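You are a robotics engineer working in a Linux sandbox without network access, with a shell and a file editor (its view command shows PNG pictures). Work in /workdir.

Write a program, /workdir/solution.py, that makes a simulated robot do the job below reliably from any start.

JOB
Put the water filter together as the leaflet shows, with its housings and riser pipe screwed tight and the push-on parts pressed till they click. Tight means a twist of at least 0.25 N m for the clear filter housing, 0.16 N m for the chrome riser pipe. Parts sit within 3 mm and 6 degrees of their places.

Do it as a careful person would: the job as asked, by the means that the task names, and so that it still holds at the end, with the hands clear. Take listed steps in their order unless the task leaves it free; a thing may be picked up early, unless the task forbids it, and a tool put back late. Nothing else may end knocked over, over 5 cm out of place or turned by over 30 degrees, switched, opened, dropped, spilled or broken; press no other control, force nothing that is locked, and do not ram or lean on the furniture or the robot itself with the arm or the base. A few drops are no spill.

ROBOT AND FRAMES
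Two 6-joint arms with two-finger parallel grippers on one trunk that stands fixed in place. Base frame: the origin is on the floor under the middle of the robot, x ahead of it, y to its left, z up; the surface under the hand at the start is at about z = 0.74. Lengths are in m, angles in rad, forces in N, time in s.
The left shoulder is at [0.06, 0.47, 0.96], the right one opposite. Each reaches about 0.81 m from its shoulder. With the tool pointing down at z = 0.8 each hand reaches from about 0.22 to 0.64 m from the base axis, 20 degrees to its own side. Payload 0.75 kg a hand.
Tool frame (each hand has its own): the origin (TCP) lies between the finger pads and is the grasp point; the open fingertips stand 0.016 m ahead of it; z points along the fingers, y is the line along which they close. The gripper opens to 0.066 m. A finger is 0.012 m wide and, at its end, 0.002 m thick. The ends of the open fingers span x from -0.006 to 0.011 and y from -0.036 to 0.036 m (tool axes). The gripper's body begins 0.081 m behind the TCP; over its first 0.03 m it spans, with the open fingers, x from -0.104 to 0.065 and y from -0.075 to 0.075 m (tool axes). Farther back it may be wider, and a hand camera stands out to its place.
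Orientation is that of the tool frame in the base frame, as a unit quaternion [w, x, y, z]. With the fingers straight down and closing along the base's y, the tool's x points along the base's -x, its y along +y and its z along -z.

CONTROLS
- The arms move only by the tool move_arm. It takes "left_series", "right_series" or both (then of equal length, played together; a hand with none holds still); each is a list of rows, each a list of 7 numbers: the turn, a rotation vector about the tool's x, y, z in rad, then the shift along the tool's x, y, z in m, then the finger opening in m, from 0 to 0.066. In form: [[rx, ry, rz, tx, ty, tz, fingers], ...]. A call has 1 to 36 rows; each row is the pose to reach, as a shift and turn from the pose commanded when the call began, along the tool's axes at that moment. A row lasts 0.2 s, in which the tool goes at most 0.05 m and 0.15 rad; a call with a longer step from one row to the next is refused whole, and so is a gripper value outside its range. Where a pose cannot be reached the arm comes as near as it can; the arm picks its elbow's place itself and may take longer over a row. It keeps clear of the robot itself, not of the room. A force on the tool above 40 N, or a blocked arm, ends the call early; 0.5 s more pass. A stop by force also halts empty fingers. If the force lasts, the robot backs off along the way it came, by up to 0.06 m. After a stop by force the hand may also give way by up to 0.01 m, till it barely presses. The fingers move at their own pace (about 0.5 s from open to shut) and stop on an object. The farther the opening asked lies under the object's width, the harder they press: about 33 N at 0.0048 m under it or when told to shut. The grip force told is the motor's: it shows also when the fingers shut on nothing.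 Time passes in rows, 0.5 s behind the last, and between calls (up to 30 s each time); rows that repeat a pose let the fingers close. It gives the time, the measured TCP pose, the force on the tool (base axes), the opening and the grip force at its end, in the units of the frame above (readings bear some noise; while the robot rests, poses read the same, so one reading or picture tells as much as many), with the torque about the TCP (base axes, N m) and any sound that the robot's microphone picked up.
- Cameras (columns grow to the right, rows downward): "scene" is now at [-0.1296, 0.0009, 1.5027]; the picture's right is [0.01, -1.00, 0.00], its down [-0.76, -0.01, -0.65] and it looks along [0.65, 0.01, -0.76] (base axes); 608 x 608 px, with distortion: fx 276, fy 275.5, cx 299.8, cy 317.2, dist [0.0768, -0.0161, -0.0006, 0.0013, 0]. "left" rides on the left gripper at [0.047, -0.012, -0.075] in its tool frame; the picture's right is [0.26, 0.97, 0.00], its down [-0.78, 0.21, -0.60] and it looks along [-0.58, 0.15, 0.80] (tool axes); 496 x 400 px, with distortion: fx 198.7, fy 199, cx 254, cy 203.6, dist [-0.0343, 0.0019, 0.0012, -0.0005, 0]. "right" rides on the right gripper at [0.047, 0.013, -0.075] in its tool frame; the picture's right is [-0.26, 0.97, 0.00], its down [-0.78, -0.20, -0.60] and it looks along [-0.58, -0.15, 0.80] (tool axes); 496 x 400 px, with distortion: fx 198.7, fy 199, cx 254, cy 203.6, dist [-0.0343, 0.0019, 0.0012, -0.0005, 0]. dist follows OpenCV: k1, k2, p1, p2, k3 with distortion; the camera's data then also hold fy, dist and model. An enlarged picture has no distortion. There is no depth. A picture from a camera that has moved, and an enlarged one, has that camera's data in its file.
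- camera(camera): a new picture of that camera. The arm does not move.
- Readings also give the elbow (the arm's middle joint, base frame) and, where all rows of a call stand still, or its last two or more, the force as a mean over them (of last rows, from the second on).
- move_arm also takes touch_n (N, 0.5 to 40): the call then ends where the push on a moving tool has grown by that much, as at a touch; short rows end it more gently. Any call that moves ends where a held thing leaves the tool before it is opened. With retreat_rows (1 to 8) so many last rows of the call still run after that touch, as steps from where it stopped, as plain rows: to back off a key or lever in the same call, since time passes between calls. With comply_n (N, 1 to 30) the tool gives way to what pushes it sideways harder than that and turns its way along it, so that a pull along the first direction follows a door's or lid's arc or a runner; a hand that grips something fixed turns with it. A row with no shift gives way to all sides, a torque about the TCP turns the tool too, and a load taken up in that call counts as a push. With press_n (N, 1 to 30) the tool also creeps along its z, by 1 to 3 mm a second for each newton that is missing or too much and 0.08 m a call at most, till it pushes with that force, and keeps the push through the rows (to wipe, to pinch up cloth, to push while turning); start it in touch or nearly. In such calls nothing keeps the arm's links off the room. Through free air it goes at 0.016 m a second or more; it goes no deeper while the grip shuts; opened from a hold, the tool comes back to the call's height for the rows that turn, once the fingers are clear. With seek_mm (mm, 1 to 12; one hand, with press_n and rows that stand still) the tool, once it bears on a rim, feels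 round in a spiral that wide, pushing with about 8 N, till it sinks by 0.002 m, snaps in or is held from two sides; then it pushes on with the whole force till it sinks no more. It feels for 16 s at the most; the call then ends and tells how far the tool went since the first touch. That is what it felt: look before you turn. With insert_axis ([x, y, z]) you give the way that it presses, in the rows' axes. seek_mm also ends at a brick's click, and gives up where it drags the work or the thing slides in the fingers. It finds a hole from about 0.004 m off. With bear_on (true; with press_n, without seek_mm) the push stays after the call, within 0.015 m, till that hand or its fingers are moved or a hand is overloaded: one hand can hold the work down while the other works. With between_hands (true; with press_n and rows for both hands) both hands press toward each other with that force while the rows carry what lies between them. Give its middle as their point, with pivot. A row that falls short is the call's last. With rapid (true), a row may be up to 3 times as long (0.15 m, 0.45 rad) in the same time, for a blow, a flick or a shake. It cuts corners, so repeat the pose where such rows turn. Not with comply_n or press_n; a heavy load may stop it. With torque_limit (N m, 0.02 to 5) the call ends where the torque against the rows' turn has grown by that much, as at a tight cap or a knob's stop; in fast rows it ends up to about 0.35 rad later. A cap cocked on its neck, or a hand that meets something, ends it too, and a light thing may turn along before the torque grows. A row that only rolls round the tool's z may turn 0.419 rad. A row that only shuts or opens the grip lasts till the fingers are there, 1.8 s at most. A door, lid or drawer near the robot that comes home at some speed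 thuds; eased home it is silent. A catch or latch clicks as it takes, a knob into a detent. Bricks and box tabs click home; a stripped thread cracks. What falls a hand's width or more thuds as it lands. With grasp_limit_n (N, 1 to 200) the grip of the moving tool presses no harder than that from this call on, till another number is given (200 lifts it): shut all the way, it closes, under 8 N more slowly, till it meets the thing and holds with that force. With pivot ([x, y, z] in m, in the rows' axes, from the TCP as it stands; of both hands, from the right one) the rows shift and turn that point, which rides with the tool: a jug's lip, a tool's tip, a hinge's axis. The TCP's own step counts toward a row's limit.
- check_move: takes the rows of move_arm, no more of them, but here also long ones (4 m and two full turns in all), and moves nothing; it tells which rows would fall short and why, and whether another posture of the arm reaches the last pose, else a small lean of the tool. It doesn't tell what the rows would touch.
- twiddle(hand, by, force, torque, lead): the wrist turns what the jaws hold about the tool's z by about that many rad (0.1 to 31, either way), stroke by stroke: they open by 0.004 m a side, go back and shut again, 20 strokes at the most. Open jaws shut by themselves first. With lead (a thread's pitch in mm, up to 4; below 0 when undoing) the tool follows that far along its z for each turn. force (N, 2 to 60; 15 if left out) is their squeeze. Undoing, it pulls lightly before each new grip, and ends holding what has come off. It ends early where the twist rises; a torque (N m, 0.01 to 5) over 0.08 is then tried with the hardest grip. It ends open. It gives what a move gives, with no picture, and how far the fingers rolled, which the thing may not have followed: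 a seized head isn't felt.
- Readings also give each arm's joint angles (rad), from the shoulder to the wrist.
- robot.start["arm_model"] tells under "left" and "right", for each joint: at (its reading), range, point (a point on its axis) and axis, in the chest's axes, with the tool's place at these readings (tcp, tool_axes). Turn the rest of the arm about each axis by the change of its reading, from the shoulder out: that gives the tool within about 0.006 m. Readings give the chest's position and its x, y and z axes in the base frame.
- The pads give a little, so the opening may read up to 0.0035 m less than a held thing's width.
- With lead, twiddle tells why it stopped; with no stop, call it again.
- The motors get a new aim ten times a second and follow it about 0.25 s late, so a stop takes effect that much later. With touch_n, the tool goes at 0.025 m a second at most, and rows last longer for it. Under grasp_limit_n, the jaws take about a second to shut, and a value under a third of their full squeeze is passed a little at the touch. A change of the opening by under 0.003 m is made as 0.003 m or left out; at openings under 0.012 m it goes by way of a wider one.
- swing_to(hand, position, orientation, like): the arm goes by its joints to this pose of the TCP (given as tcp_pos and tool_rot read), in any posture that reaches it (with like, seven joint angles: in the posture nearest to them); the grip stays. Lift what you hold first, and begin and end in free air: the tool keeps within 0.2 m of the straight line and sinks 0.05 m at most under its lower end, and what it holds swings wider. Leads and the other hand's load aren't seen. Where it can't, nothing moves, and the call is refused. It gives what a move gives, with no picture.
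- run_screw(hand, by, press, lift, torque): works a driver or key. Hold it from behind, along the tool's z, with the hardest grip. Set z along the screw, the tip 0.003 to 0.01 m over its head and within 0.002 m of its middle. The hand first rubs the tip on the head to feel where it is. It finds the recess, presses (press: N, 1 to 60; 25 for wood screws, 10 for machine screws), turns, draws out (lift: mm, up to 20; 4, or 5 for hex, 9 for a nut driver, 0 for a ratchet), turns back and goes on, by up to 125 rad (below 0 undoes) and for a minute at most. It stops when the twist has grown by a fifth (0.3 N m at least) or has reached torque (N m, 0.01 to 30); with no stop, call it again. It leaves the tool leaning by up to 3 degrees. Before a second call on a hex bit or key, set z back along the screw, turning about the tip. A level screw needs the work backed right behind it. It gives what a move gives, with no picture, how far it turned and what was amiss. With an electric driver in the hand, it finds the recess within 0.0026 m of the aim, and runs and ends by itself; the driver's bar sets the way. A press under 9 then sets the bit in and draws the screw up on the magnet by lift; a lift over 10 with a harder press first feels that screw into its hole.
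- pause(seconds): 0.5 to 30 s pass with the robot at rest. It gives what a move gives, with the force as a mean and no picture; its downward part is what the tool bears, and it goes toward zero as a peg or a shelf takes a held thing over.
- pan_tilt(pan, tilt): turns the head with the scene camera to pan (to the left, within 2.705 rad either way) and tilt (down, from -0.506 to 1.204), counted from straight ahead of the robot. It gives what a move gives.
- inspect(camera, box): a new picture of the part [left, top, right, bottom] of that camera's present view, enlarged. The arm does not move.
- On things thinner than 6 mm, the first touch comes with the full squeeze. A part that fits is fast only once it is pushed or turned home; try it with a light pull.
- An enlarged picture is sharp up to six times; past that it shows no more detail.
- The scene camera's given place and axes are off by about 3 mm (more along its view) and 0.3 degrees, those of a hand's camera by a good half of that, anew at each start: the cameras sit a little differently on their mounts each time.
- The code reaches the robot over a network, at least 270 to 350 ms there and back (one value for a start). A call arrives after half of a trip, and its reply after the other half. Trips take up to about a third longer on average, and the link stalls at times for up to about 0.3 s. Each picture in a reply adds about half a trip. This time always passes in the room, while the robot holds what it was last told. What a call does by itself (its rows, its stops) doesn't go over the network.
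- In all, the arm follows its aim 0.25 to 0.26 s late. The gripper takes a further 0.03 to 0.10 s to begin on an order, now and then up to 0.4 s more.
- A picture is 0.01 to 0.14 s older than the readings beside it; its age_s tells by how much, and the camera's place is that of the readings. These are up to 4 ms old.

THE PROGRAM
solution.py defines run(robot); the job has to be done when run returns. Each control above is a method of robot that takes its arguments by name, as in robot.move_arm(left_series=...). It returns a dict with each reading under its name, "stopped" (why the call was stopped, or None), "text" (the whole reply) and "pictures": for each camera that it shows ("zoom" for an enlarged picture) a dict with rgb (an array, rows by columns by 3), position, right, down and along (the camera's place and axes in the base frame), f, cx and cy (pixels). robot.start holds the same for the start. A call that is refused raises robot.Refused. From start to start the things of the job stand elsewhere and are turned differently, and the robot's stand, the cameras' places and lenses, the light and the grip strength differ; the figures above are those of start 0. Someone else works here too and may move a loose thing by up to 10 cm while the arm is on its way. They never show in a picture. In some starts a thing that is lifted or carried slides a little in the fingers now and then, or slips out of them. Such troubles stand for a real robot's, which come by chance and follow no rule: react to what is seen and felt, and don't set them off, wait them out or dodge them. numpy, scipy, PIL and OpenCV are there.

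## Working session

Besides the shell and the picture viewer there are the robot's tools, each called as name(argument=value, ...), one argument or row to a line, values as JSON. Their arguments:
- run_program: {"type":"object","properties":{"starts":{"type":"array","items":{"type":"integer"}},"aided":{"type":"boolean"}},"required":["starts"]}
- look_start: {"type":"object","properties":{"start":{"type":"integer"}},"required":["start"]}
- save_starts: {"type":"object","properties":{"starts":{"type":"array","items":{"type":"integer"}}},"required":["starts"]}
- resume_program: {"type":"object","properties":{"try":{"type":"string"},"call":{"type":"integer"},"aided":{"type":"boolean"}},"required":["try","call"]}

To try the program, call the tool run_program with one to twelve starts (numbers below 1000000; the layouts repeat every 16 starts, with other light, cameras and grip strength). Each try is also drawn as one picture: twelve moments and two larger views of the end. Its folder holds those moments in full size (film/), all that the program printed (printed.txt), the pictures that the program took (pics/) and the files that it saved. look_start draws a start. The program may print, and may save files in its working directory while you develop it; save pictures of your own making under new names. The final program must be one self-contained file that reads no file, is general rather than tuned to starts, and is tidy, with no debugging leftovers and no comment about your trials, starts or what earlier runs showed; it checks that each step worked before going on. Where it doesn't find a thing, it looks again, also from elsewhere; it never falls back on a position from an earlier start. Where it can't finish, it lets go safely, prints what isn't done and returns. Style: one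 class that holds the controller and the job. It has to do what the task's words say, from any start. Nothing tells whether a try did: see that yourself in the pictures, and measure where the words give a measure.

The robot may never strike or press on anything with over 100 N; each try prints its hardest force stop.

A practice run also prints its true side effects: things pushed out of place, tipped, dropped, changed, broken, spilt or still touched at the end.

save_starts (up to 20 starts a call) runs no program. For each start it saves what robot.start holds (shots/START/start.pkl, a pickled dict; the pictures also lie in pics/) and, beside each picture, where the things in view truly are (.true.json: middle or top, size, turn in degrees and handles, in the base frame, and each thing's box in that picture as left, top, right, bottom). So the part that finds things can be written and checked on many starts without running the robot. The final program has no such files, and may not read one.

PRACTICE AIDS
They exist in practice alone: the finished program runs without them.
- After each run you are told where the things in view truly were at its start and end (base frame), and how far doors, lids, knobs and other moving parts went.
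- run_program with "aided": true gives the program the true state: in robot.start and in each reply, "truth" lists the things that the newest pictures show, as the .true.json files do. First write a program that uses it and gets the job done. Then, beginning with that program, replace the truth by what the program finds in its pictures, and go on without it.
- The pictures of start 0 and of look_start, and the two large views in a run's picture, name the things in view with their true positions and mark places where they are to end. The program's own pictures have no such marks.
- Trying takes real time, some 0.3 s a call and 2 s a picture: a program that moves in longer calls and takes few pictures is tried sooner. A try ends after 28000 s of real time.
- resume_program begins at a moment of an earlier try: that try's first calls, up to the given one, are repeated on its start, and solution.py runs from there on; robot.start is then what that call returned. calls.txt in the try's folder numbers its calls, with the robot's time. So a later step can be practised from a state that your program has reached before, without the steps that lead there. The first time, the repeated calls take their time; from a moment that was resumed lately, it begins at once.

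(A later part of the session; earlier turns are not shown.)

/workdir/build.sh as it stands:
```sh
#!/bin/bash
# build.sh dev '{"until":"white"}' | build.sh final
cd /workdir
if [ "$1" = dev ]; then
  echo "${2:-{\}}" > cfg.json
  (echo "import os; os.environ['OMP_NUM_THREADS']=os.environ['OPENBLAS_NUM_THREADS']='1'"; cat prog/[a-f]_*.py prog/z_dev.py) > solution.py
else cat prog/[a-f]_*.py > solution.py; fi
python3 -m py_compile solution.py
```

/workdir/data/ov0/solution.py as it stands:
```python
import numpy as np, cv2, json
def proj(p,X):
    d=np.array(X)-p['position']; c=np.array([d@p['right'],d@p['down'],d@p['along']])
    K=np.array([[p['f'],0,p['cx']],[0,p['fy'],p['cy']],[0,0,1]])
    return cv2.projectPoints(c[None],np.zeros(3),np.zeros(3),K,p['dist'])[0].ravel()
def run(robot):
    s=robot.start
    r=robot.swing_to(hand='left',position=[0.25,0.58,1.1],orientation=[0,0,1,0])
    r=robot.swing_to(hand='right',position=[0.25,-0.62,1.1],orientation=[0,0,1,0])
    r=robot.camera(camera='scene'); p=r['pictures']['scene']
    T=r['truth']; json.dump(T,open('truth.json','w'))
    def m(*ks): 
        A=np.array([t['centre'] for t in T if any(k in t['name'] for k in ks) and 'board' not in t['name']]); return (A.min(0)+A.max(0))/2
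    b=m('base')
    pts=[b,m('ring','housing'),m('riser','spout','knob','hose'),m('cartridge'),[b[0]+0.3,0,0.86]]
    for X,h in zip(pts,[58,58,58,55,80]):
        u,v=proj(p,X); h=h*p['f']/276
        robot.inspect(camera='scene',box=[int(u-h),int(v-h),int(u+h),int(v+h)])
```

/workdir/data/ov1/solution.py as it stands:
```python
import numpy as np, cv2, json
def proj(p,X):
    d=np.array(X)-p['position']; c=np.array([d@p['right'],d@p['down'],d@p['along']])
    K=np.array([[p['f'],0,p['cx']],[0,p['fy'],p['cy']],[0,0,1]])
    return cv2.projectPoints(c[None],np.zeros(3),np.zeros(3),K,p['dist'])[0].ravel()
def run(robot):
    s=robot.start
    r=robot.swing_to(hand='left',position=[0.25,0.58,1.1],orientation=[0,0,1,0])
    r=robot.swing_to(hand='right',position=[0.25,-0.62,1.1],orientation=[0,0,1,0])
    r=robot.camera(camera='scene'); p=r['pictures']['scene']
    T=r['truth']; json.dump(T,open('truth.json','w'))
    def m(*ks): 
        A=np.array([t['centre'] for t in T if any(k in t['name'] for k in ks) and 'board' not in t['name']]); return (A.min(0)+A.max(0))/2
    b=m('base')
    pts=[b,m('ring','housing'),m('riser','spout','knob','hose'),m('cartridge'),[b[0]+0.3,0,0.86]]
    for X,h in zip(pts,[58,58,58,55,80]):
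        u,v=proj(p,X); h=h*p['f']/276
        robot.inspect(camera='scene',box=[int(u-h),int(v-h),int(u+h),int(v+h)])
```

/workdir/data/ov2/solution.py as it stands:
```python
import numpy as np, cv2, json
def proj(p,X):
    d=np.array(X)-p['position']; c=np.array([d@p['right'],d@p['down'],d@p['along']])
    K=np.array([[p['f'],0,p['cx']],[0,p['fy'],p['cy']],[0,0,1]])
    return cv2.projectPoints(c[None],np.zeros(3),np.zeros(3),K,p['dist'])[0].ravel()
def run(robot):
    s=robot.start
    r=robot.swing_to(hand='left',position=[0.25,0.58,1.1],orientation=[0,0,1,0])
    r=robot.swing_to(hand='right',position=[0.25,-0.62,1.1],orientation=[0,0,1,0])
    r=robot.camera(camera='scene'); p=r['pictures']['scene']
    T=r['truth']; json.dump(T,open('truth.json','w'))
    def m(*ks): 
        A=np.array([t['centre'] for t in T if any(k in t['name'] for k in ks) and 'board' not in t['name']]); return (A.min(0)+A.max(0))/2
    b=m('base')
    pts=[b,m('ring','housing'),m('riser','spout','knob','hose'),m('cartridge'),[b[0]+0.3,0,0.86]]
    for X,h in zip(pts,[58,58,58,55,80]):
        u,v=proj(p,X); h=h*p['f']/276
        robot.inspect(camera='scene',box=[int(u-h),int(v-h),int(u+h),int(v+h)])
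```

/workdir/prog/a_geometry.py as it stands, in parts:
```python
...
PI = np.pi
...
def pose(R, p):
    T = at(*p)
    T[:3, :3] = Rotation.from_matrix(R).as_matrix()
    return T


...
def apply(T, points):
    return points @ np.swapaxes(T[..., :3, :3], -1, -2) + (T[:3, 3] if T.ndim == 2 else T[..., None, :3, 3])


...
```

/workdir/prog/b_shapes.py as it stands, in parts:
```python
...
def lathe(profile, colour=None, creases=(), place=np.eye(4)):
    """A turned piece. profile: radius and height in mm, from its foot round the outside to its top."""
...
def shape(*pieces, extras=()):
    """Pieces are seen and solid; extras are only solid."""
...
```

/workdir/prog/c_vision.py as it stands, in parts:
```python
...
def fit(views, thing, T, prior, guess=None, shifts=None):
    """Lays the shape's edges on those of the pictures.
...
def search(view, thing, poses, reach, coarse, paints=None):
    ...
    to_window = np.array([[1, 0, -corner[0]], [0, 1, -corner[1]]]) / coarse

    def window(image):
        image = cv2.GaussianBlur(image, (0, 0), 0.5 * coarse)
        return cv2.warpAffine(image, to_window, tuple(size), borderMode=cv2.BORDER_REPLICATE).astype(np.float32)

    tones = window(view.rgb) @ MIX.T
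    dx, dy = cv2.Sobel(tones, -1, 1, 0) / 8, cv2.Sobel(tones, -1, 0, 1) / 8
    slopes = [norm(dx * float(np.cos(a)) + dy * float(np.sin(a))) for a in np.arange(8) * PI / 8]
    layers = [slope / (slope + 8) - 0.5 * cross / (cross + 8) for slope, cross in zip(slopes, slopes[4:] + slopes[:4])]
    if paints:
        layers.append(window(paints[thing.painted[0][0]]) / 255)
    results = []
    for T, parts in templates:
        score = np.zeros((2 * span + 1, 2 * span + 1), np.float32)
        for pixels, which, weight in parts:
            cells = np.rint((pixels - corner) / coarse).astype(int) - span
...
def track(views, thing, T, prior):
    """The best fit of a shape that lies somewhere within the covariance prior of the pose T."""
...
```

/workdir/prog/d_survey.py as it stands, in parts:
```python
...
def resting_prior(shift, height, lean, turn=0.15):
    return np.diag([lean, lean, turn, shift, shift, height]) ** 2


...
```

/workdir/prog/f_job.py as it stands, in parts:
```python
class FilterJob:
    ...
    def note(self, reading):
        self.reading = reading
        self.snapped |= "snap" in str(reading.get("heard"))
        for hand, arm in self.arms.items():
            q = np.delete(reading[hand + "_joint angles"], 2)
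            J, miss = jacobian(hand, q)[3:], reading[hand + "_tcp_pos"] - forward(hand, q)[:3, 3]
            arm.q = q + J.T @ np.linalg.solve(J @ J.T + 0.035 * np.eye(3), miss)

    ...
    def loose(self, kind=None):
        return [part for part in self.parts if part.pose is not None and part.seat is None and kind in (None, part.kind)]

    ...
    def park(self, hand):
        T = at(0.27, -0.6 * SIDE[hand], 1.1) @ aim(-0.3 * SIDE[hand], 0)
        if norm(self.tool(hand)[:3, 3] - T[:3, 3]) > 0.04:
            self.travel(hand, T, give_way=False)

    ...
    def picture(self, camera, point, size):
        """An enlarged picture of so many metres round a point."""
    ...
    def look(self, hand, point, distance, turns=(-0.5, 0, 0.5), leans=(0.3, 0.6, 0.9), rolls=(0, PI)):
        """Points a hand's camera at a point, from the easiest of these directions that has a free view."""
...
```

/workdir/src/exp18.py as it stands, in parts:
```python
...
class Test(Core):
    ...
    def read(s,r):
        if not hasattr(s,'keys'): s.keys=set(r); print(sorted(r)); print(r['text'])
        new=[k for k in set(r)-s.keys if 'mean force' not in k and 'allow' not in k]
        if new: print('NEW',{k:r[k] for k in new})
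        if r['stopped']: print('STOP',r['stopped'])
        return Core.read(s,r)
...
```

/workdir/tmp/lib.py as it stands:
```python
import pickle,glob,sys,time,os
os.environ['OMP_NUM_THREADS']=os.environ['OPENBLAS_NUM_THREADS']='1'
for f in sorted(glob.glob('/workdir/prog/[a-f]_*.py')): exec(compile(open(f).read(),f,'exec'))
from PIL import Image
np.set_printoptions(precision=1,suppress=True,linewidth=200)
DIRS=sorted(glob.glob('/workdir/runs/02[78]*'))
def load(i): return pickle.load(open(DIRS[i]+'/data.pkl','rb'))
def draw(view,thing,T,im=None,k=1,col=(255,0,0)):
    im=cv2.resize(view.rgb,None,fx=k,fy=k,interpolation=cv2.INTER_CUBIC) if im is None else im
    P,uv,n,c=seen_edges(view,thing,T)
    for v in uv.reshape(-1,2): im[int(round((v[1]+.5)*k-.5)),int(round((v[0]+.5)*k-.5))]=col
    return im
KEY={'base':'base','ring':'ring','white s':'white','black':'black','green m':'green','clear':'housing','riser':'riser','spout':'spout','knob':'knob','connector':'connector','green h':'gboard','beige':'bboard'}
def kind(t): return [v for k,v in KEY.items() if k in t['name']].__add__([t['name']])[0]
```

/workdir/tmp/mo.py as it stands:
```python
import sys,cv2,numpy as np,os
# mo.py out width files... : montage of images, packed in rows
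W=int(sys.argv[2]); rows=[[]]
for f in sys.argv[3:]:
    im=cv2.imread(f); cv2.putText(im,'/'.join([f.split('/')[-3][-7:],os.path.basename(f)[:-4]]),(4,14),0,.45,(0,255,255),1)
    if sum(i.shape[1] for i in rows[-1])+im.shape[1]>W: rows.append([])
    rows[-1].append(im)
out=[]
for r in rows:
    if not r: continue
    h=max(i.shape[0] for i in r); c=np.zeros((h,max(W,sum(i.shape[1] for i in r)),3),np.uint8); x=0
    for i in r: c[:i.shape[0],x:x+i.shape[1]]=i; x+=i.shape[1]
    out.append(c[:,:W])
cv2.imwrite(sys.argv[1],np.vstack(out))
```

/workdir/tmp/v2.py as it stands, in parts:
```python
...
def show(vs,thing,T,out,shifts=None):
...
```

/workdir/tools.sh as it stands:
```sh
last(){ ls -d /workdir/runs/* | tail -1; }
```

run_program(
  starts=[6],
  aided=true,
)

```text
start 6: the program ran to its end; ended at 1441 s after 867 calls; force stops 9, the hardest at 50 N; side effects: filter housing3 is still touched; picture: runs/034_start6/film.png
truly, at the start (base frame, m): white filter base middle [0.372, 0.029, 0.764], turned -112.0 degrees; red seal ring middle [0.299, 0.423, 0.757], turned 88.0 degrees; white sediment cartridge middle [0.485, -0.203, 0.788], turned 96.0 degrees; red seal ring middle [0.297, 0.345, 0.757], turned 88.0 degrees; black carbon cartridge middle [0.583, -0.177, 0.78], turned 4.0 degrees; red seal ring middle [0.294, 0.267, 0.757], turned 88.0 degrees; green mineral cartridge middle [0.508, -0.128, 0.78], turned -63.0 degrees; clear filter housing middle [0.429, 0.419, 0.793], turned 88.0 degrees; clear filter housing middle [0.427, 0.341, 0.793], turned 88.0 degrees; clear filter housing middle [0.424, 0.263, 0.793], turned 88.0 degrees; chrome riser pipe middle [0.328, -0.297, 0.759], turned 53.0 degrees; chrome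 swivel spout middle [0.383, -0.248, 0.757], turned -38.0 degrees; blue tap knob middle [0.375, -0.395, 0.756], turned 9.0 degrees; orange hose connector middle [0.399, -0.307, 0.757], turned 154.0 degrees; beige cartridge board middle [0.359, -0.293, 0.751], turned -89.0 degrees; green housing board middle [0.367, 0.343, 0.747], turned -92.0 degrees
truly, at the end (base frame, m): white filter base middle [0.294, 0.084, 0.787], turned -89.0 degrees; red seal ring middle [0.295, 0.161, 0.802], turned -71.0 degrees; white sediment cartridge middle [0.305, 0.158, 0.838], turned 157.0 degrees; red seal ring middle [0.296, 0.084, 0.795], turned -2.0 degrees; black carbon cartridge middle [0.307, 0.08, 0.831], turned 51.0 degrees; red seal ring middle [0.297, 0.006, 0.788], turned 43.0 degrees; green mineral cartridge middle [0.308, 0.002, 0.824], turned 87.0 degrees; clear filter housing middle [0.31, 0.002, 0.833], turned -35.0 degrees; clear filter housing middle [0.309, 0.08, 0.84], turned -52.0 degrees; clear filter housing middle [0.308, 0.157, 0.847], turned -4.0 degrees; chrome riser pipe middle [0.328, -0.297, 0.759], turned 90.0 degrees; chrome swivel spout middle [0.383, -0.248, 0.757], turned -38.0 degrees; blue tap knob middle [0.375, -0.395, 0.756], turned 9.0 degrees; orange hose connector middle [0.397, -0.31, 0.757], turned -119.0 degrees; green housing board middle [0.367, 0.343, 0.747], turned -92.0 degrees; water filter leaflet middle [0.728, 0.128, 0.873], turned -77.0 degrees
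Trying again: the housing isn't home.
Trying again: stopped in row 2 (left hand): the held thing left the tool; the commanded pose is now the measured one.
Trying again: the housing isn't found.
Trying again: the housing isn't found.
Trying again: the housing isn't found.
Trying again: the housing isn't found.
Trying again: stopped in row 5 (left hand): the force on the tool passed its limit at 40 N (the readings are from after the stop); the commanded pose is now the measured one.
Trying again: stopped in row 5 (left hand): the force on the tool passed its limit at 40 N (the readings are from after the stop); the commanded pose is now the measured one.
Trying again: stopped in row 4 (left hand): the force on the tool passed its limit at 49 N (the readings are from after the stop); the commanded pose is now the measured one.
Trying again: stopped in row 4 (left hand): the force on the tool passed its limit at 50 N (the readings are from after the stop); the commanded pose is now the measured one.
Trying again: stopped in row 5 (left hand): the force on the tool passed its limit at 40 N (the readings are from after the stop); the commanded pose is now the measured one.
Trying again: stopped in row 5 (left hand): the force on the tool passed its limit at 40 N (the readings are from after the stop); the commanded pose is now the measured one.
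Trying again: stopped in row 5 (left hand): the force on the tool passed its limit at 40 N (the readings are from after the stop); the commanded pose is now the measured one.
Trying again: stopped in row 5 (left hand): the force on the tool passed its limit at 40 N (the readings are from after the stop); the commanded pose is now the measured one.
Could not get the hands clear: stopped in row 4 (left hand): the force on the tool passed its limit at 40 N (the readings are from after the stop); the commanded pose is now the measured one.
Not fitted: housing, connector, riser, spout, knob.
```

```bash
cd /workdir && . tools.sh; R=$(last); echo $R; grep -n "ADVANCE housing" $R/log.txt | head -1; sed -n '/ADVANCE housing/,$p' $R/log.txt | grep -v "large\|track [a-z]* s q" | cut -c1-250 | head -120
```

```text
/workdir/runs/034_start6
105: 233  375.6  === ADVANCE housing cpu 48
 233  375.6  === ADVANCE housing cpu 48
 233  375.6  PLAN housing 0.078 left 0.5 lean0.2d az0.8 z65 spin 0.00  0.7s
 233  375.6  take 
 236  384.2   track housing ls q0.41 n170 off [-9 13  0] [-0.8  1.2 -0.4] d=[ 1.7 -0.3  1.9] tilt 1/0 
 239  390.4   grip 0.05 33.0
 240  392.2  insert left housing 0.0
 247  402.7   track housing slr q0.44 n192 off [-10  19   0] [ 0.4 -0.2 -1.5] d=[ 1.1 -0.6  0.9] tilt 1/1 [ 79.  -0. 171.] t1 y88
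 253  408.9   track housing slr q0.45 n192 off [-1  0  0] [-0.   0.   0.1] d=[ 0.5 -0.1  1.7] tilt 0/1 [ 79.  -0. 161.] t1 y88
 257  412.6   track housing slr q0.44 n185 off [-11   5   0] [ 0.4  0.5 -1.1] d=[1.3 0.2 1. ] tilt 0/1 [79.  1. 96.] t1 y88
 261  415.8   track housing slr q0.44 n185 off [0 2 0] [-0.   0.1 -0.2] d=[0.8 0.5 0.5] tilt 0/1 [80. -0. 97.] t1 y88
 263  420.2   lower left housing 
 265  423.2    press 3 dz [ 0.8  0.3 -0. ] F [-2.2  4.1  7.8] op 0.05
 269  428.7  secure housing
 269  428.7   check housing 0.0425
 272  428.7    track housing slr q0.41 n246 off [-22  -3   0] [-0.3  1.1  0.5] d=[0.4 0.8 0.5] tilt 1/0 [78. -1. 88.] t0 y88
 272  428.7   turn housing  26
 272  428.7    strokes right lean0.0d az0.0 z62 2.4
 279  449.5    grip 0.0496 19.4
 353  600.7    turned housing dz 9.0 twist 0.01 0.03 0.0 0.0 0.07 -0.02 0.08 0.07 0.07 0.04 -0.02 0.08 0.08 0.05 0.04 0.02 0.0 0.08 -0.02 0.04 0.04 0.05 0.05 0.03 0.07 0.04 0.06 0.03 0.06 0.04 -0.04 0.06 0.28 0.43
 353  600.7   check housing 0.0335
 355  600.7    sight scene True q0.37 n92 off [ 0.8 -0.3 -5.6 -1.1 -3.7 -0.8]
 355  600.7    sight right True q0.50 n110 off [  1.4   0.9 -17.1  -1.4  -2.2   0.1]
 355  600.7    track housing sr q0.40 n138 off [13 34  0] [ 0.9 -0.4 -1.9] d=[ 1.4 -0.6 -1.9] tilt 2/0 [78.  1. 79.] t0 y54
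 355  600.7  === ADVANCE housing cpu 54
 355  600.7  PLAN housing 0.0 left 0.4 lean0.0d az0.8 z64 spin -0.79  0.2s
 355  600.7  take 
 358  605.7   track housing ls q0.41 n146 off [  1 -10   0] [-1.5  0.8 -0.4] d=[-1.8 -2.8  0.9] tilt 0/0 
 361  611.7   grip 0.05 33.0
 362  613.5  insert left housing -0.7853981633974483
 367  622.9   sight scene True q0.40 n150 off [-0.5  0.8 -8.2 -0.8 -3.1 -0.5]
 367  622.9   sight left True q0.55 n64 off [  2.9  -0.6 -13.9   0.4   2.   -0.4]
 367  622.9   sight right True q0.42 n128 off [ -1.8   0.7 -10.5   0.5  -2.1  -0.8]
 367  622.9   track housing slr q0.35 n201 off [-3 11  0] [2.2 4.5 0.1] d=[-0.8  0.8  1.1] tilt 0/0 [ -4.   2. 173.] t0 y44
 372  627.6   sight scene True q0.44 n151 off [-0.3  1.1 -8.2 -0.9 -2.3 -0.6]
 372  627.6   track housing slr q0.34 n200 off [12 10  0] [-0.3 -1.  -0.1] d=[-1.  -0.   1.6] tilt 0/0 [  0.   2. 161.] t0 y44
 376  631.8   track housing slr q0.36 n193 off [2 9 0] [-0.1  0.2  0.1] d=[-1.1 -0.   1.8] tilt 0/1 [-1.  2. 95.] t1 y43
 379  637.6   lower left housing 
 381  640.7    press 3 dz [0.4 0.6 3.2] F [-6.6  9.6 10.1] op 0.05
 382  642.5    press 7 dz [0.4 0.6 3.1] F [-6.1 10.4 14.2] op 0.05
 387  645.1   track housing slr q0.34 n195 off [-4 19  0] [-0.7 -0.5 -1.3] d=[0.1 0.1 1.2] tilt 0/0 [ 1. -1. 97.] t0 y43
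 391  648.6   track housing slr q0.36 n191 off [9 0 0] [ 0.3  0.1 -0.4] d=[0.3 0.8 1.7] tilt 0/2 [ 2.  1. 95.] t2 y42
 395  655.7   lower left housing 
 397  658.8    press 3 dz [-0.1  0.   1.9] F [ 1.1 -2.1 13. ] op 0.0503
 401  664.2  secure housing
 401  664.2   check housing 0.0425
 404  664.2    sight left True q0.54 n138 off [-8.2 -1.6 -5.  -1.1 -2.3  0.2]
 404  664.2    track housing slr q0.39 n228 off [ 1 21  0] [-1.3 -0.4  2.9] d=[-1.3 -0.4  2.9] tilt 1/0 [ 0.  0. 88.] t0 y40
 404  664.2   turn housing  26
 404  664.2    strokes left lean0.0d az0.0 z62 1.8
 408  669.3    sight left True q0.63 n108 off [-4.5  4.6  0.9 -0.9 -3.   0. ]
 411  676.2    grip 0.0496 19.4
 490  832.6    turned housing dz 9.0 twist -0.03 -0.01 0.01 -0.01 0.08 0.05 -0.03 0.04 0.02 0.02 -0.0 -0.0 -0.04 0.06 0.04 0.02 0.05 0.04 0.02 -0.0 -0.0 0.02 0.05 0.01 0.0 0.07 0.06 0.01 0.04 -0.03 0.02 0.43
 490  832.6   check housing 0.0335
 493  832.6    track housing slr q0.41 n231 off [-13  28   0] [0.6 0.4 1.1] d=[0.6 0.4 1.1] tilt 1/0 [ 0.  0. 79.] t0 y36
 493  832.6  === ADVANCE housing cpu 63
 493  832.6  PLAN housing -0.078 left 0.4 lean0.0d az0.0 z64 spin 0.00  0.1s
 493  832.6  take 
 497  845.8   track housing ls q0.44 n149 off [-2  0  0] [-0.2  1.   1.7] d=[-0.1 -0.4  4.1] tilt 0/0 
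 500  851.8   grip 0.05 32.9
 501  853.6  insert left housing 0.0
 506  867.0   track housing slr q0.39 n184 off [1 1 0] [-0.5 -0.2 -2.5] d=[0.1 0.1 2.2] tilt 0/1 [-77.  -1. 168.] t1 y88
 511  872.0   track housing slr q0.40 n186 off [0 0 0] [ 0.1 -0.  -0.7] d=[-0.6  0.3  2.4] tilt 0/1 [-77.   1. 159.] t1 y88
 515  876.4   track housing slr q0.40 n176 off [6 0 0] [ 0.1 -0.3 -0.2] d=[ 0.  -0.5  1.3] tilt 0/1 [-78.  -1.  95.] t1 y88
 516  880.1   lower left housing 
 518  883.1    press 3 dz [0.3 0.2 1.8] F [-7.5  7.9  9.1] op 0.05
 522  888.8  secure housing
 522  888.8   check housing 0.0425
 525  888.8    track housing slr q0.42 n218 off [-15  19   0] [0.1 0.5 1.4] d=[0.6 0.3 1.4] tilt 1/0 [-78.  -1.  88.] t0 y88
 525  888.8   turn housing  26
 525  888.8    strokes left lean0.0d az0.0 z62 1.8
 532  900.4    grip 0.0496 18.9
 608 1053.9    turned housing dz 9.0 twist 0.01 0.03 0.03 0.02 0.04 0.04 0.04 0.04 0.02 0.06 0.02 0.01 -0.0 0.05 -0.02 0.05 0.0 0.05 0.04 0.01 0.0 -0.0 0.03 -0.01 0.02 0.03 0.01 0.07 0.01 0.07 0.1 0.45
 608 1053.9   check housing 0.0335
 611 1053.9    track housing slr q0.44 n191 off [-16  24   0] [-0.7  0.   2.9] d=[-0.2 -0.2  2.9] tilt 1/0 [-78.  -1.  79.] t0 y84
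 611 1053.9   MISHAP the housing isn't home
 611 1053.9  clear_up
 611 1053.9   check housing 0.0335
 614 1053.9    track housing slr q0.44 n192 off [-17  26   0] [-0.6  0.   2.9] d=[-0.2 -0.1  2.9] tilt 1/0 [-78.  -1.  79.] t0 y84
 614 1053.9  survey
 625 1072.7  === ADVANCE housing cpu 76
 625 1072.7  secure housing
 625 1072.7   check housing 0.0335
 626 1072.7   turn housing  26
 626 1072.7    strokes left lean0.0d az0.0 z62 1.8
 632 1091.4    grip 0.05 19.7
 636 1099.7    STOP move_arm stopped in row 2 (left hand): the held thing left the tool; the commanded pose is now the measured one | time_s: 1099.7 left_tcp_pos: [0.4258, 0.102, 0.8403] left_tool_rot: [0.026, -0.018, 0.999, -0.019] left_ft_force: [7
 637 1100.8    turned housing dz 0.0 twist 0.32 0.2 0.08
 637 1100.8    MISHAP stopped in row 2 (left hand): the held thing left the tool; the commanded pose is now the measured one
 637 1100.8  clear_up
 640 1105.0   check housing 0.0335
 642 1105.0    sight scene True q0.28 n198 off [-0.1  0.7  2.7 -1.4  2.5 -0.5]
 642 1105.0    sight left True q0.33 n105 off [ 4.3  1.5 -0.7 -2.9  2.2 -0.6]
 642 1105.0    track housing sl q0.36 n117 off [-14  44   0] [-2.3  2.1 -1. ] d=[-0.8  1.9 -1. ] tilt 2/0 [-78.   1.  79.] t0 y83
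 642 1105.0    MISHAP the housing isn't on its seat
 642 1105.0  survey
 654 1122.6   locate housing sl 0.77 d=[-72.   -5.2  -4.7] tilt 1/1
 655 1122.6   locate housing sl 1.04 d=[-64.3  -4.4  -2.9] tilt 1/1
 658 1126.2   locate housing ls 0.62 d=[-15.7 -32.  -21.1] tilt 93/0
 661 1129.9   locate housing ls 0.55 d=[16.  78.6 -8.5] tilt 91/0
 666 1137.3   locate housing ls 0.70 d=[-18.8  30.1 -18.6] tilt 90/0
 667 1137.3   locate housing ls 0.65 d=[-37.2  48.5 -19.8] tilt 90/0
 670 1143.9   locate housing rs 0.80 d=[ 49.6  -4.  -22.3] tilt 90/0
 671 1143.9   locate housing rs 0.75 d=[ 38.1 -15.2 -15.9] tilt 90/0
 674 1148.5   locate housing rs 0.58 d=[108.5  -5.2 -29.5] tilt 92/0
 679 1155.4   locate housing rs 1.05 d=[ -3.1   3.7 -22.2] tilt 90/1
 679 1155.4  === ADVANCE housing cpu 87
 679 1155.4  clear_up
 679 1155.4  survey
 692 1176.4   locate housing sl 0.93 d=[-69.1  -5.9  -3.7] tilt 0/1
 693 1176.4   locate housing sl 1.03 d=[-64.4  -4.9  -2.8] tilt 0/1
 695 1181.8   locate spout sr 1.37 d=[-7.8  2.4  1. ] tilt 92/90
 696 1181.8   locate spout sr 1.31 d=[-7.2  1.8 -0.1] tilt 92/90
 697 1181.8   locate spout sr 1.25 d=[-6.5  1.1 -1. ] tilt 89/90
 700 1187.6   locate housing ls 0.59 d=[ 23.8  23.  -22.3] tilt 89/0
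 703 1191.3   locate housing ls 0.77 d=[18.7 74.8 -7.1] tilt 91/0
 708 1198.7   locate housing ls 0.63 d=[-56.7  50.9 -22.2] tilt 93/0
 709 1198.7   locate housing ls 0.67 d=[-85.    2.3 -21.4] tilt 90/1
 712 1203.3   locate housing rs 0.66 d=[  6.8  22.6 -18. ] tilt 91/0
 713 1203.3   locate housing rs 0.68 d=[ 37.5 -13.4 -17.1] tilt 89/0
 716 1207.9   locate housing rs 0.53 d=[111.1  -2.8 -30.2] tilt 93/0
```

View /workdir/runs/034_start6/film.png

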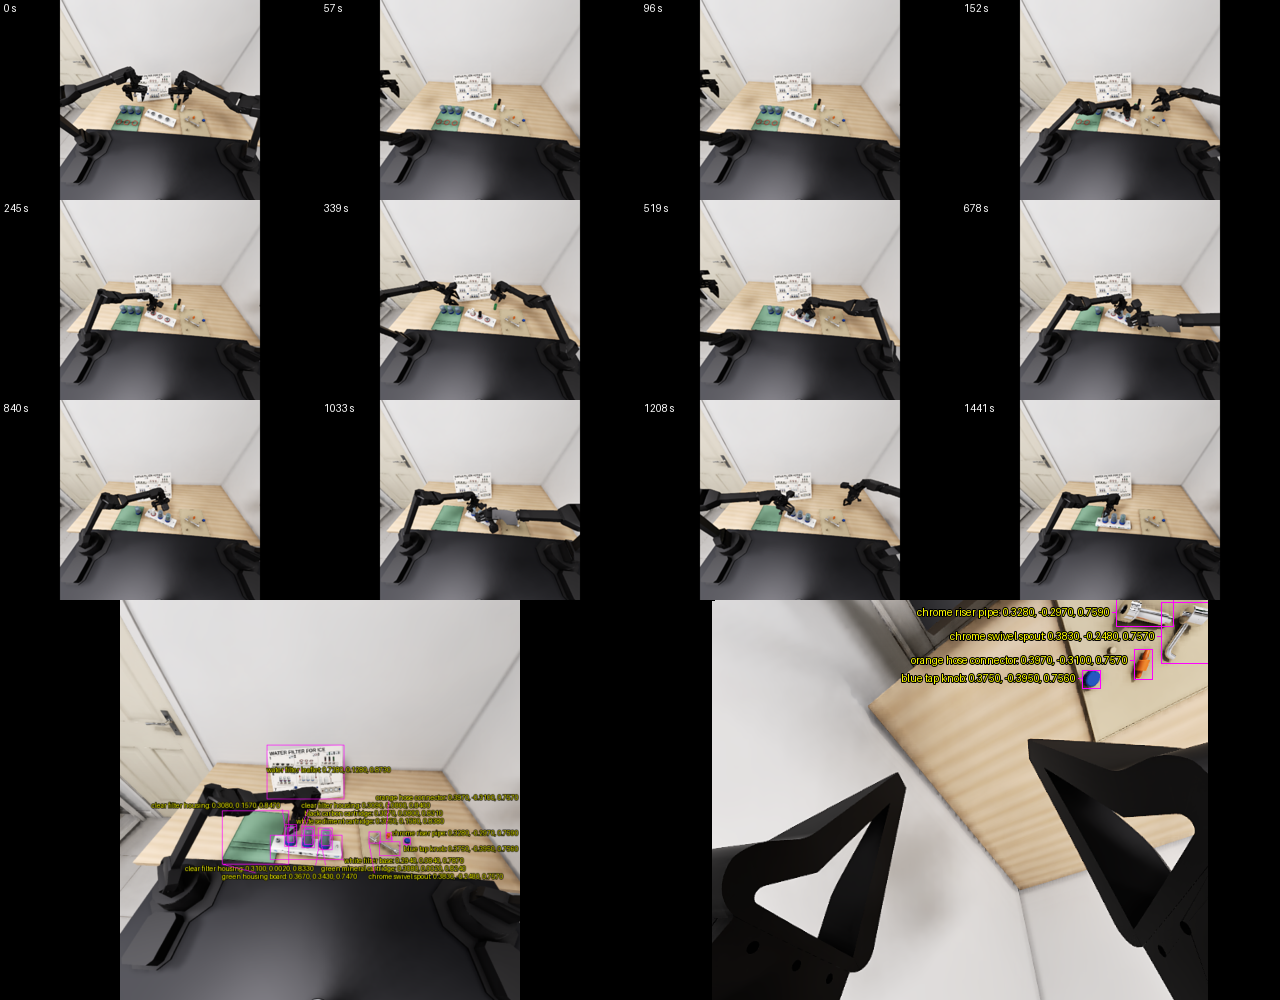

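```bash
cd /workdir && . tools.sh; R=$(last); python tmp/mo.py tmp/a.png 1080 $R/ov/0611* $R/ov/0506* $R/ov/0404* $R/ov/0642_h*; grep -n "locate\|cal " $R/log.txt | head -24 | cut -c1-200; sed -n '/ADVANCE black/,/ADVANCE housing/p' $R/log.txt | cut -c1-200 | head -40
```

```text
8:  26   57.1  cal left [ -4.   -4.7   6.8   8.9   9.9 -24.7  -1.3   0.2   0.3   0.2   0.1  -0.7  -0.1  -0.5   0. ] base [  368.4    27.7 -1954.9] d=[0. 0. 0.] tilt 0/0
11:  39   89.1  cal right [  4.    1.8  -7.8 -13.7  41.6   3.1  -2.1  -0.6  -0.6   0.4   0.9   1.4   0.3  -0.4  -1.5] base [  367.7    27.7 -1956.8] d=[0. 0. 0.] tilt 0/0
16:  50  100.0   locate ring sl 2.42 d=[ 2.9  1.3 -1.8] tilt 1/0
17:  51  100.0   locate ring sl 2.47 d=[ 1.9  1.3 -1.7] tilt 1/0
18:  52  100.0   locate ring sl 2.28 d=[ 1.5  1.  -0. ] tilt 1/0
19:  53  100.0   locate housing sl 1.82 d=[ 1.6 -1.   2.3] tilt 0/0
20:  54  100.0   locate housing sl 1.85 d=[ 1.5 -0.9  1.3] tilt 1/0
21:  56  105.8   locate housing sl 1.96 d=[-0.3 -0.9  2.4] tilt 0/0
22:  57  105.8   locate knob sr 2.46 d=[-1.8 -0.4  1. ] tilt 0/0
23:  58  105.8   locate connector sr 2.15 d=[-1.7 -0.   1.4] tilt 89/90
24:  60  112.1   locate green sr 2.29 d=[-0.  -1.2 -0. ] tilt 0/0
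25:  61  112.1   locate black sr 2.16 d=[-0.8 -0.7  0.2] tilt 0/0
26:  62  112.1   locate white sr 2.11 d=[-1.6 -0.4  1. ] tilt 0/0
27:  64  116.9   locate riser sr 1.72 d=[0.1 1.  0.1] tilt 95/96
28:  65  116.9   locate spout sr 1.45 d=[-2.5 -0.4 -0.2] tilt 88/90
29:  66  116.9   locate spout sr 1.42 d=[-2.9 -0.5 -0. ] tilt 88/90
215: 654 1122.6   locate housing sl 0.77 d=[-72.   -5.2  -4.7] tilt 1/1
216: 655 1122.6   locate housing sl 1.04 d=[-64.3  -4.4  -2.9] tilt 1/1
217: 658 1126.2   locate housing ls 0.62 d=[-15.7 -32.  -21.1] tilt 93/0
218: 661 1129.9   locate housing ls 0.55 d=[16.  78.6 -8.5] tilt 91/0
219: 666 1137.3   locate housing ls 0.70 d=[-18.8  30.1 -18.6] tilt 90/0
220: 667 1137.3   locate housing ls 0.65 d=[-37.2  48.5 -19.8] tilt 90/0
221: 670 1143.9   locate housing rs 0.80 d=[ 49.6  -4.  -22.3] tilt 90/0
222: 671 1143.9   locate housing rs 0.75 d=[ 38.1 -15.2 -15.9] tilt 90/0
 178  293.6  === ADVANCE black cpu 40
 178  293.6  PLAN black 0.0 right 0.1 lean0.2d az0.0 z69 spin 2.36  0.3s
 178  293.6  take 
 181  299.8   track black rs q0.49 n141 off [-1 -8  0] [-0.2  1.1  0.7] d=[-0.4 -0.1  0.9] tilt 0/0 
 184  305.3   grip 0.0281 32.8
 185  307.2  insert right black 2.356194490192345
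 190  313.2   track black slr q0.46 n122 off [-3  8  0] [ 2.   0.5 -0.8] d=[ 0.2  0.2 -0.3] tilt 0/1 [ -2.   0. 106.] t1 y140
 195  318.1   track black slr q0.42 n121 off [1 1 0] [-0.  -0.  -0.1] d=[ 0.8 -0.4 -0.4] tilt 0/0 [-1. -1. 96.] t0 y140
 196  321.7   lower right black 
 198  325.8    press 3 dz [ 0.5 -0.2 -0. ] F [ 3.2  3.5 10.1] op 0.0281
 202  331.2  secure black
 202  331.2   check black 0.03
 205  331.2    track black slr q0.42 n179 off [2 5 0] [ 0.4 -0.1 -0.8] d=[ 0.4 -0.1 -0.8] tilt 0/0 [ 0.  0. 70.] t0 y139
 205  331.2  === ADVANCE green cpu 44
 205  331.2  PLAN green 0.078 right 0.0 lean0.0d az2.6 z69 spin 4.19  0.1s
 205  331.2  take 
 208  338.7   track green rs q0.52 n128 off [ 0 -7  0] [-0.4  1.   0.2] d=[ 0.5 -0.6  0.2] tilt 0/0 
 211  344.3   grip 0.0281 32.8
 212  346.1  insert right green 4.1887902047863905
 218  357.6   track green slr q0.51 n128 off [-19   1   0] [-0.1  0.3  0.6] d=[0.4 0.3 0.2] tilt 1/1 [ 78.  -1. 106.] t1 y176
 222  361.1   track green slr q0.51 n129 off [0 1 0] [-0.1 -0.2 -0.3] d=[-0.1  0.   0.1] tilt 0/0 [79. -0. 94.] t0 y176
 224  365.8   lower right green 
 226  370.1    press 3 dz [ 0.1 -0.   0.2] F [-3.  -3.8  7.6] op 0.0281
 230  375.6  secure green
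 230  375.6   check green 0.03
 233  375.6    track green slr q0.51 n163 off [4 0 0] [ 0.6  0.  -0.3] d=[ 0.3 -0.3 -0.3] tilt 0/0 [78.  0. 70.] t0 y176
 233  375.6  === ADVANCE housing cpu 48
```

View /workdir/tmp/a.png

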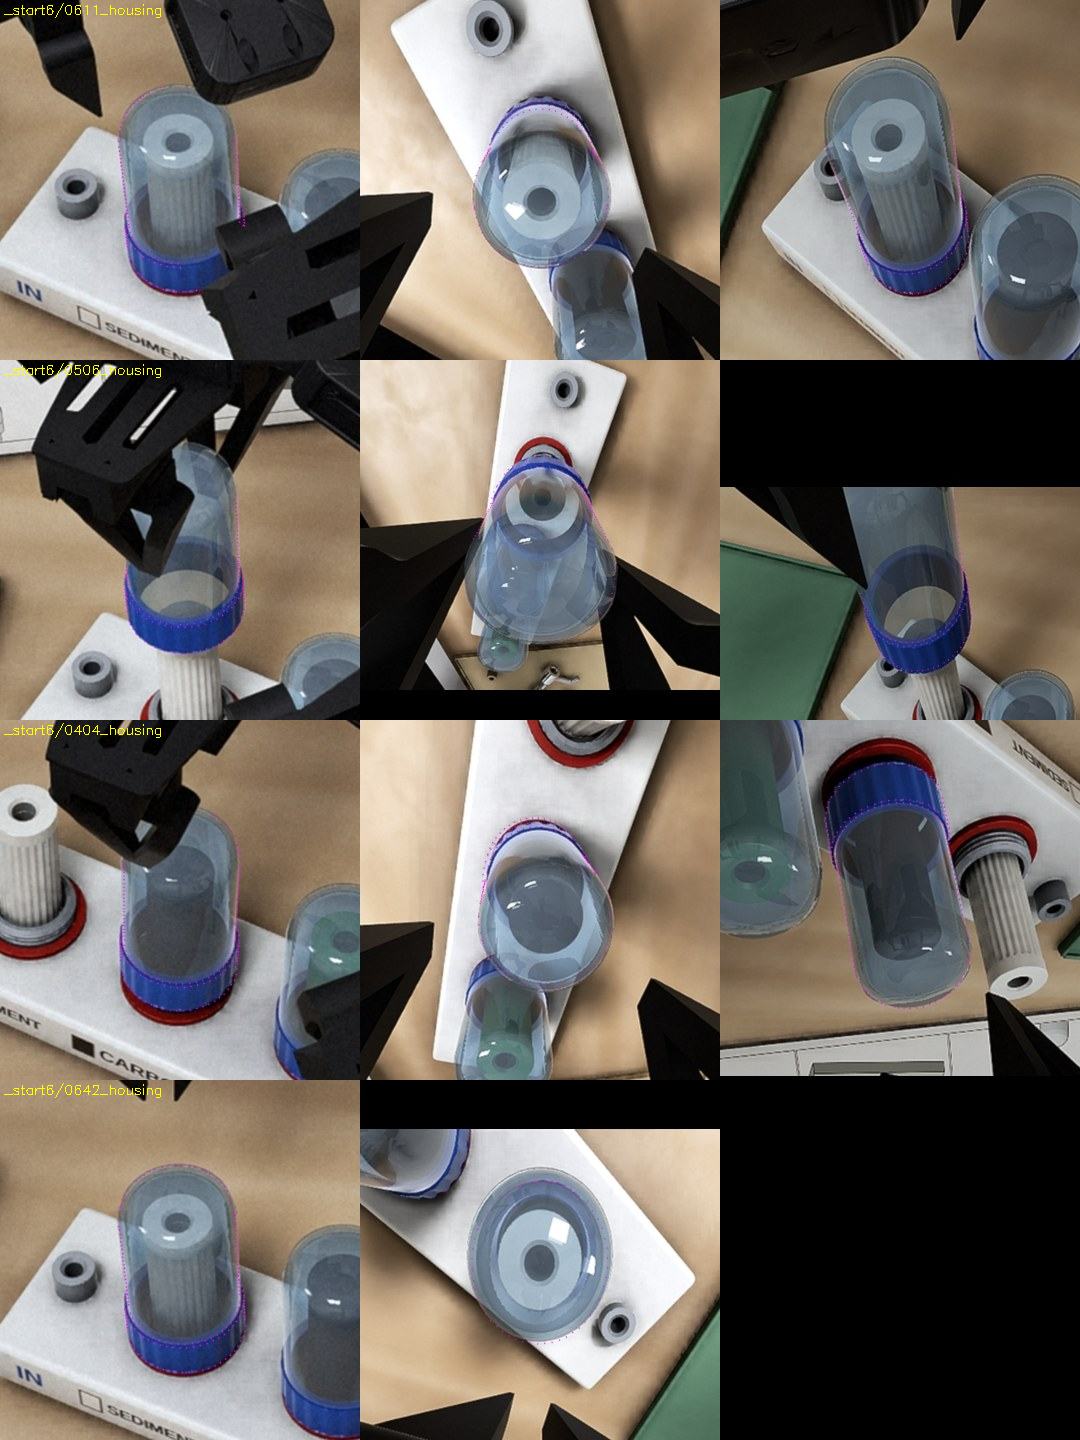

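```bash
cd /workdir && cat > tmp/e1.py <<'E'
def experiment(s):
    out=[]; s.park('right')
    p=min(s.loose('housing'),key=lambda p:p.pose[1,3]); c=apply(p.pose,p.shape.centre)
    for hand,turn,lean,roll in (('left',0,.1,0),('left',1.2,.5,0),('left',-1.2,.5,0),('left',0,.9,0),('right',0,.8,0),('right',-.6,.9,0),('right',.5,.6,PI)):
        if hand=='right': s.park('left')
        if s.look(hand,c,.2,(turn,),(lean,),(roll,)):
            s.note(s.robot.pause(seconds=1))
            v=s.picture(hand,c,.15); out.append(('housing',v,p.pose))
    s.park('right'); out=out[-5:]
    out.append(('housing',s.picture('scene',c,.15),p.pose))
    pickle.dump(out,open('views.pkl','wb'))
E
./build.sh dev '{"resume":"/workdir/runs/034_start6/st/0233.pkl","exp":"/workdir/tmp/e1.py"}'
```

```text
(no output)
```

resume_program(
  try="034_start6",
  call=233,
  aided=true,
)

```text
start 6: the program ran to its end; ended at 432 s after 23 calls; force stops 0; side effects: none; picture: runs/035_start6/film.png
truly, at the start (base frame, m): white filter base middle [0.372, 0.029, 0.764], turned -112.0 degrees; red seal ring middle [0.299, 0.423, 0.757], turned 88.0 degrees; white sediment cartridge middle [0.485, -0.203, 0.788], turned 96.0 degrees; red seal ring middle [0.297, 0.345, 0.757], turned 88.0 degrees; black carbon cartridge middle [0.583, -0.177, 0.78], turned 4.0 degrees; red seal ring middle [0.294, 0.267, 0.757], turned 88.0 degrees; green mineral cartridge middle [0.508, -0.128, 0.78], turned -63.0 degrees; clear filter housing middle [0.429, 0.419, 0.793], turned 88.0 degrees; clear filter housing middle [0.427, 0.341, 0.793], turned 88.0 degrees; clear filter housing middle [0.424, 0.263, 0.793], turned 88.0 degrees; chrome riser pipe middle [0.328, -0.297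, 0.759], turned 53.0 degrees; chrome swivel spout middle [0.383, -0.248, 0.757], turned -38.0 degrees; blue tap knob middle [0.375, -0.395, 0.756], turned 9.0 degrees; orange hose connector middle [0.399, -0.307, 0.757], turned 154.0 degrees; beige cartridge board middle [0.359, -0.293, 0.751], turned -89.0 degrees; green housing board middle [0.367, 0.343, 0.747], turned -92.0 degrees
truly, at the end (base frame, m): white filter base middle [0.372, 0.029, 0.764], turned -112.0 degrees; red seal ring middle [0.402, 0.102, 0.772], turned -100.0 degrees; white sediment cartridge middle [0.4, 0.101, 0.81], turned 134.0 degrees; red seal ring middle [0.372, 0.029, 0.772], turned -26.0 degrees; black carbon cartridge middle [0.372, 0.029, 0.81], turned 27.0 degrees; red seal ring middle [0.342, -0.043, 0.772], turned 19.0 degrees; green mineral cartridge middle [0.343, -0.043, 0.81], turned 65.0 degrees; clear filter housing middle [0.429, 0.419, 0.793], turned 88.0 degrees; clear filter housing middle [0.427, 0.341, 0.793], turned 88.0 degrees; clear filter housing middle [0.424, 0.263, 0.793], turned 88.0 degrees; chrome riser pipe middle [0.328, -0.297, 0.759], turned 90.0 degrees; chrome swivel spout middle [0.383, -0.248, 0.757], turned -38.0 degrees; blue tap knob middle [0.375, -0.395, 0.756], turned 9.0 degrees; orange hose connector middle [0.397, -0.31, 0.757], turned -119.0 degrees; green housing board middle [0.367, 0.343, 0.747], turned -92.0 degrees
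```

```bash
cd /workdir && . tools.sh; cp $(last)/views.pkl tmp/hviews.pkl; cat > tmp/v6.py <<'E'
src=open('/workdir/tmp/v2.py').read().split("if __name__")[0]; exec(src)
V=pickle.load(open('tmp/hviews.pkl','rb')); vs=[v for k,v,T in V]; T=V[0][2]; print(len(vs),T[:3,3])
for v in vs: v.play=.0007
def mk(p):
    a,b,c,d,e,f,g,h,i,j,k=p
    return shape(lathe([(21.6,k),(a,k),(a,b),(c,b),(21.6,b),(21.6,k),(a,k)],'blue',(2,)),lathe([(0,b),(c,b),(c,d),(e,80.5),(f,86),(g,89.7),(h,91),(0,91)]))
p=np.array([26.8,18,25,74,23.7,20,14.5,8,0,0,0]); pr=resting_prior(.003,.003,.02,.1); r=track(vs,mk(p),T,pr); print(r.quality,r.offset*1000); show(vs,mk(p),r.pose,'tmp/b.png')
for step in (2,1,1,.5,.5,.25):
    for k in (0,1,2,3,4,5,6,7,10):
        for sg in (1,-1):
            q=p.copy(); q[k]+=sg*step; r2=fit(vs,mk(q),T,pr,r.pose)
            if r2.quality>r.quality: r,p=r2,q; break
    print(step,round(r.quality,3),p,r.pose[:3,3]*1000)
show(vs,mk(p),r.pose,'tmp/a.png')
E
python tmp/v6.py
```

```text
6 [0.42 0.26 0.75]
0.3910978009969108 [-7.3   9.44 -2.05 -0.17  1.28 -0.11]
2 0.434 [26.8 18.  25.  74.  23.7 20.  14.5  8.   0.   0.  -2. ] [419.68 262.07 750.02]
1 0.445 [26.8 18.  25.  75.  23.7 20.  13.5  9.   0.   0.  -2. ] [419.61 262.07 750.09]
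1 0.445 [26.8 18.  25.  75.  23.7 20.  13.5 10.   0.   0.  -2. ] [419.61 262.06 750.11]
0.5 0.483 [26.8 18.  25.5 75.5 24.2 20.  13.5 10.   0.   0.  -2. ] [419.74 262.01 749.84]
0.5 0.483 [26.8 18.  25.5 75.5 24.2 20.  13.5 10.   0.   0.  -2. ] [419.74 262.01 749.84]
0.25 0.486 [26.8  18.   25.5  75.75 24.45 20.   13.25 10.    0.    0.   -2.  ] [419.69 262.04 749.86]
```

View /workdir/tmp/a.png

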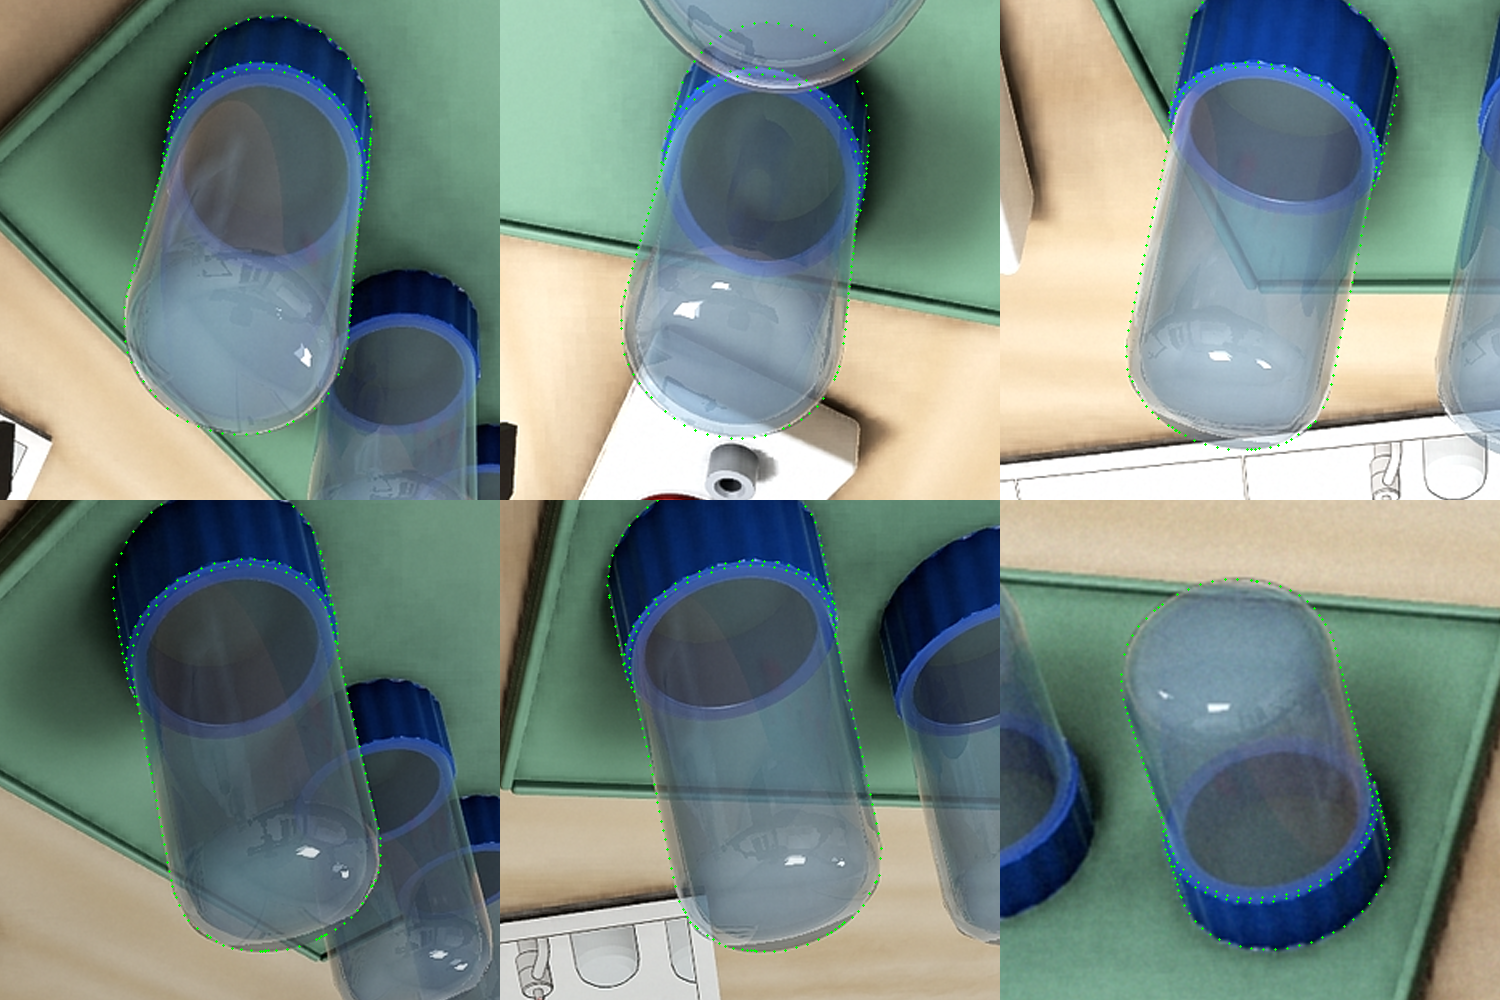

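```bash
cd /workdir && python - <<'E'
s=open('tmp/v6.py').read()
a=s.index('def mk'); b=s.index('pr=resting')
s=s[:a]+'''def mk(p):
    a,b,c,d,e,f,g,h=p
    return shape(lathe([(21.6,0),(a,0),(a,b),(c,b),(21.6,b),(21.6,0),(a,0)],'blue',(2,)),lathe([(0,b),(c,b),(c,d),(e,83),(f,87.5),(g,90.2),(h,91),(0,91)]))
p=np.array([26.8,20,25.4,78,24,20.5,15,11]); '''+s[b:]
s=s.replace('(0,1,2,3,4,5,6,7,10)','range(8)').replace('(2,1,1,.5,.5,.25)','(1,1,.5,.5,.25,.12)')
open('tmp/v6.py','w').write(s)
E
python tmp/v6.py
```

```text
6 [0.42 0.26 0.75]
0.47875467780388525 [ 0.82  8.2   0.34 -0.09  1.07 -1.89]
1 0.486 [26.8 20.  25.4 78.  24.  20.5 16.  11. ] [419.49 262.02 748.05]
1 0.486 [26.8 20.  25.4 78.  24.  20.5 16.  11. ] [419.49 262.02 748.05]
0.5 0.487 [26.8 20.  25.4 77.5 24.  20.5 16.  11. ] [419.49 262.02 748.05]
0.5 0.487 [26.8 20.  25.4 77.5 24.  20.5 16.  11. ] [419.49 262.02 748.05]
0.25 0.494 [26.8  19.75 25.4  77.5  24.   20.5  16.25 11.  ] [419.6  262.02 748.11]
0.12 0.5 [26.68 19.87 25.4  77.38 24.   20.38 16.13 11.  ] [419.27 261.95 748.2 ]
```

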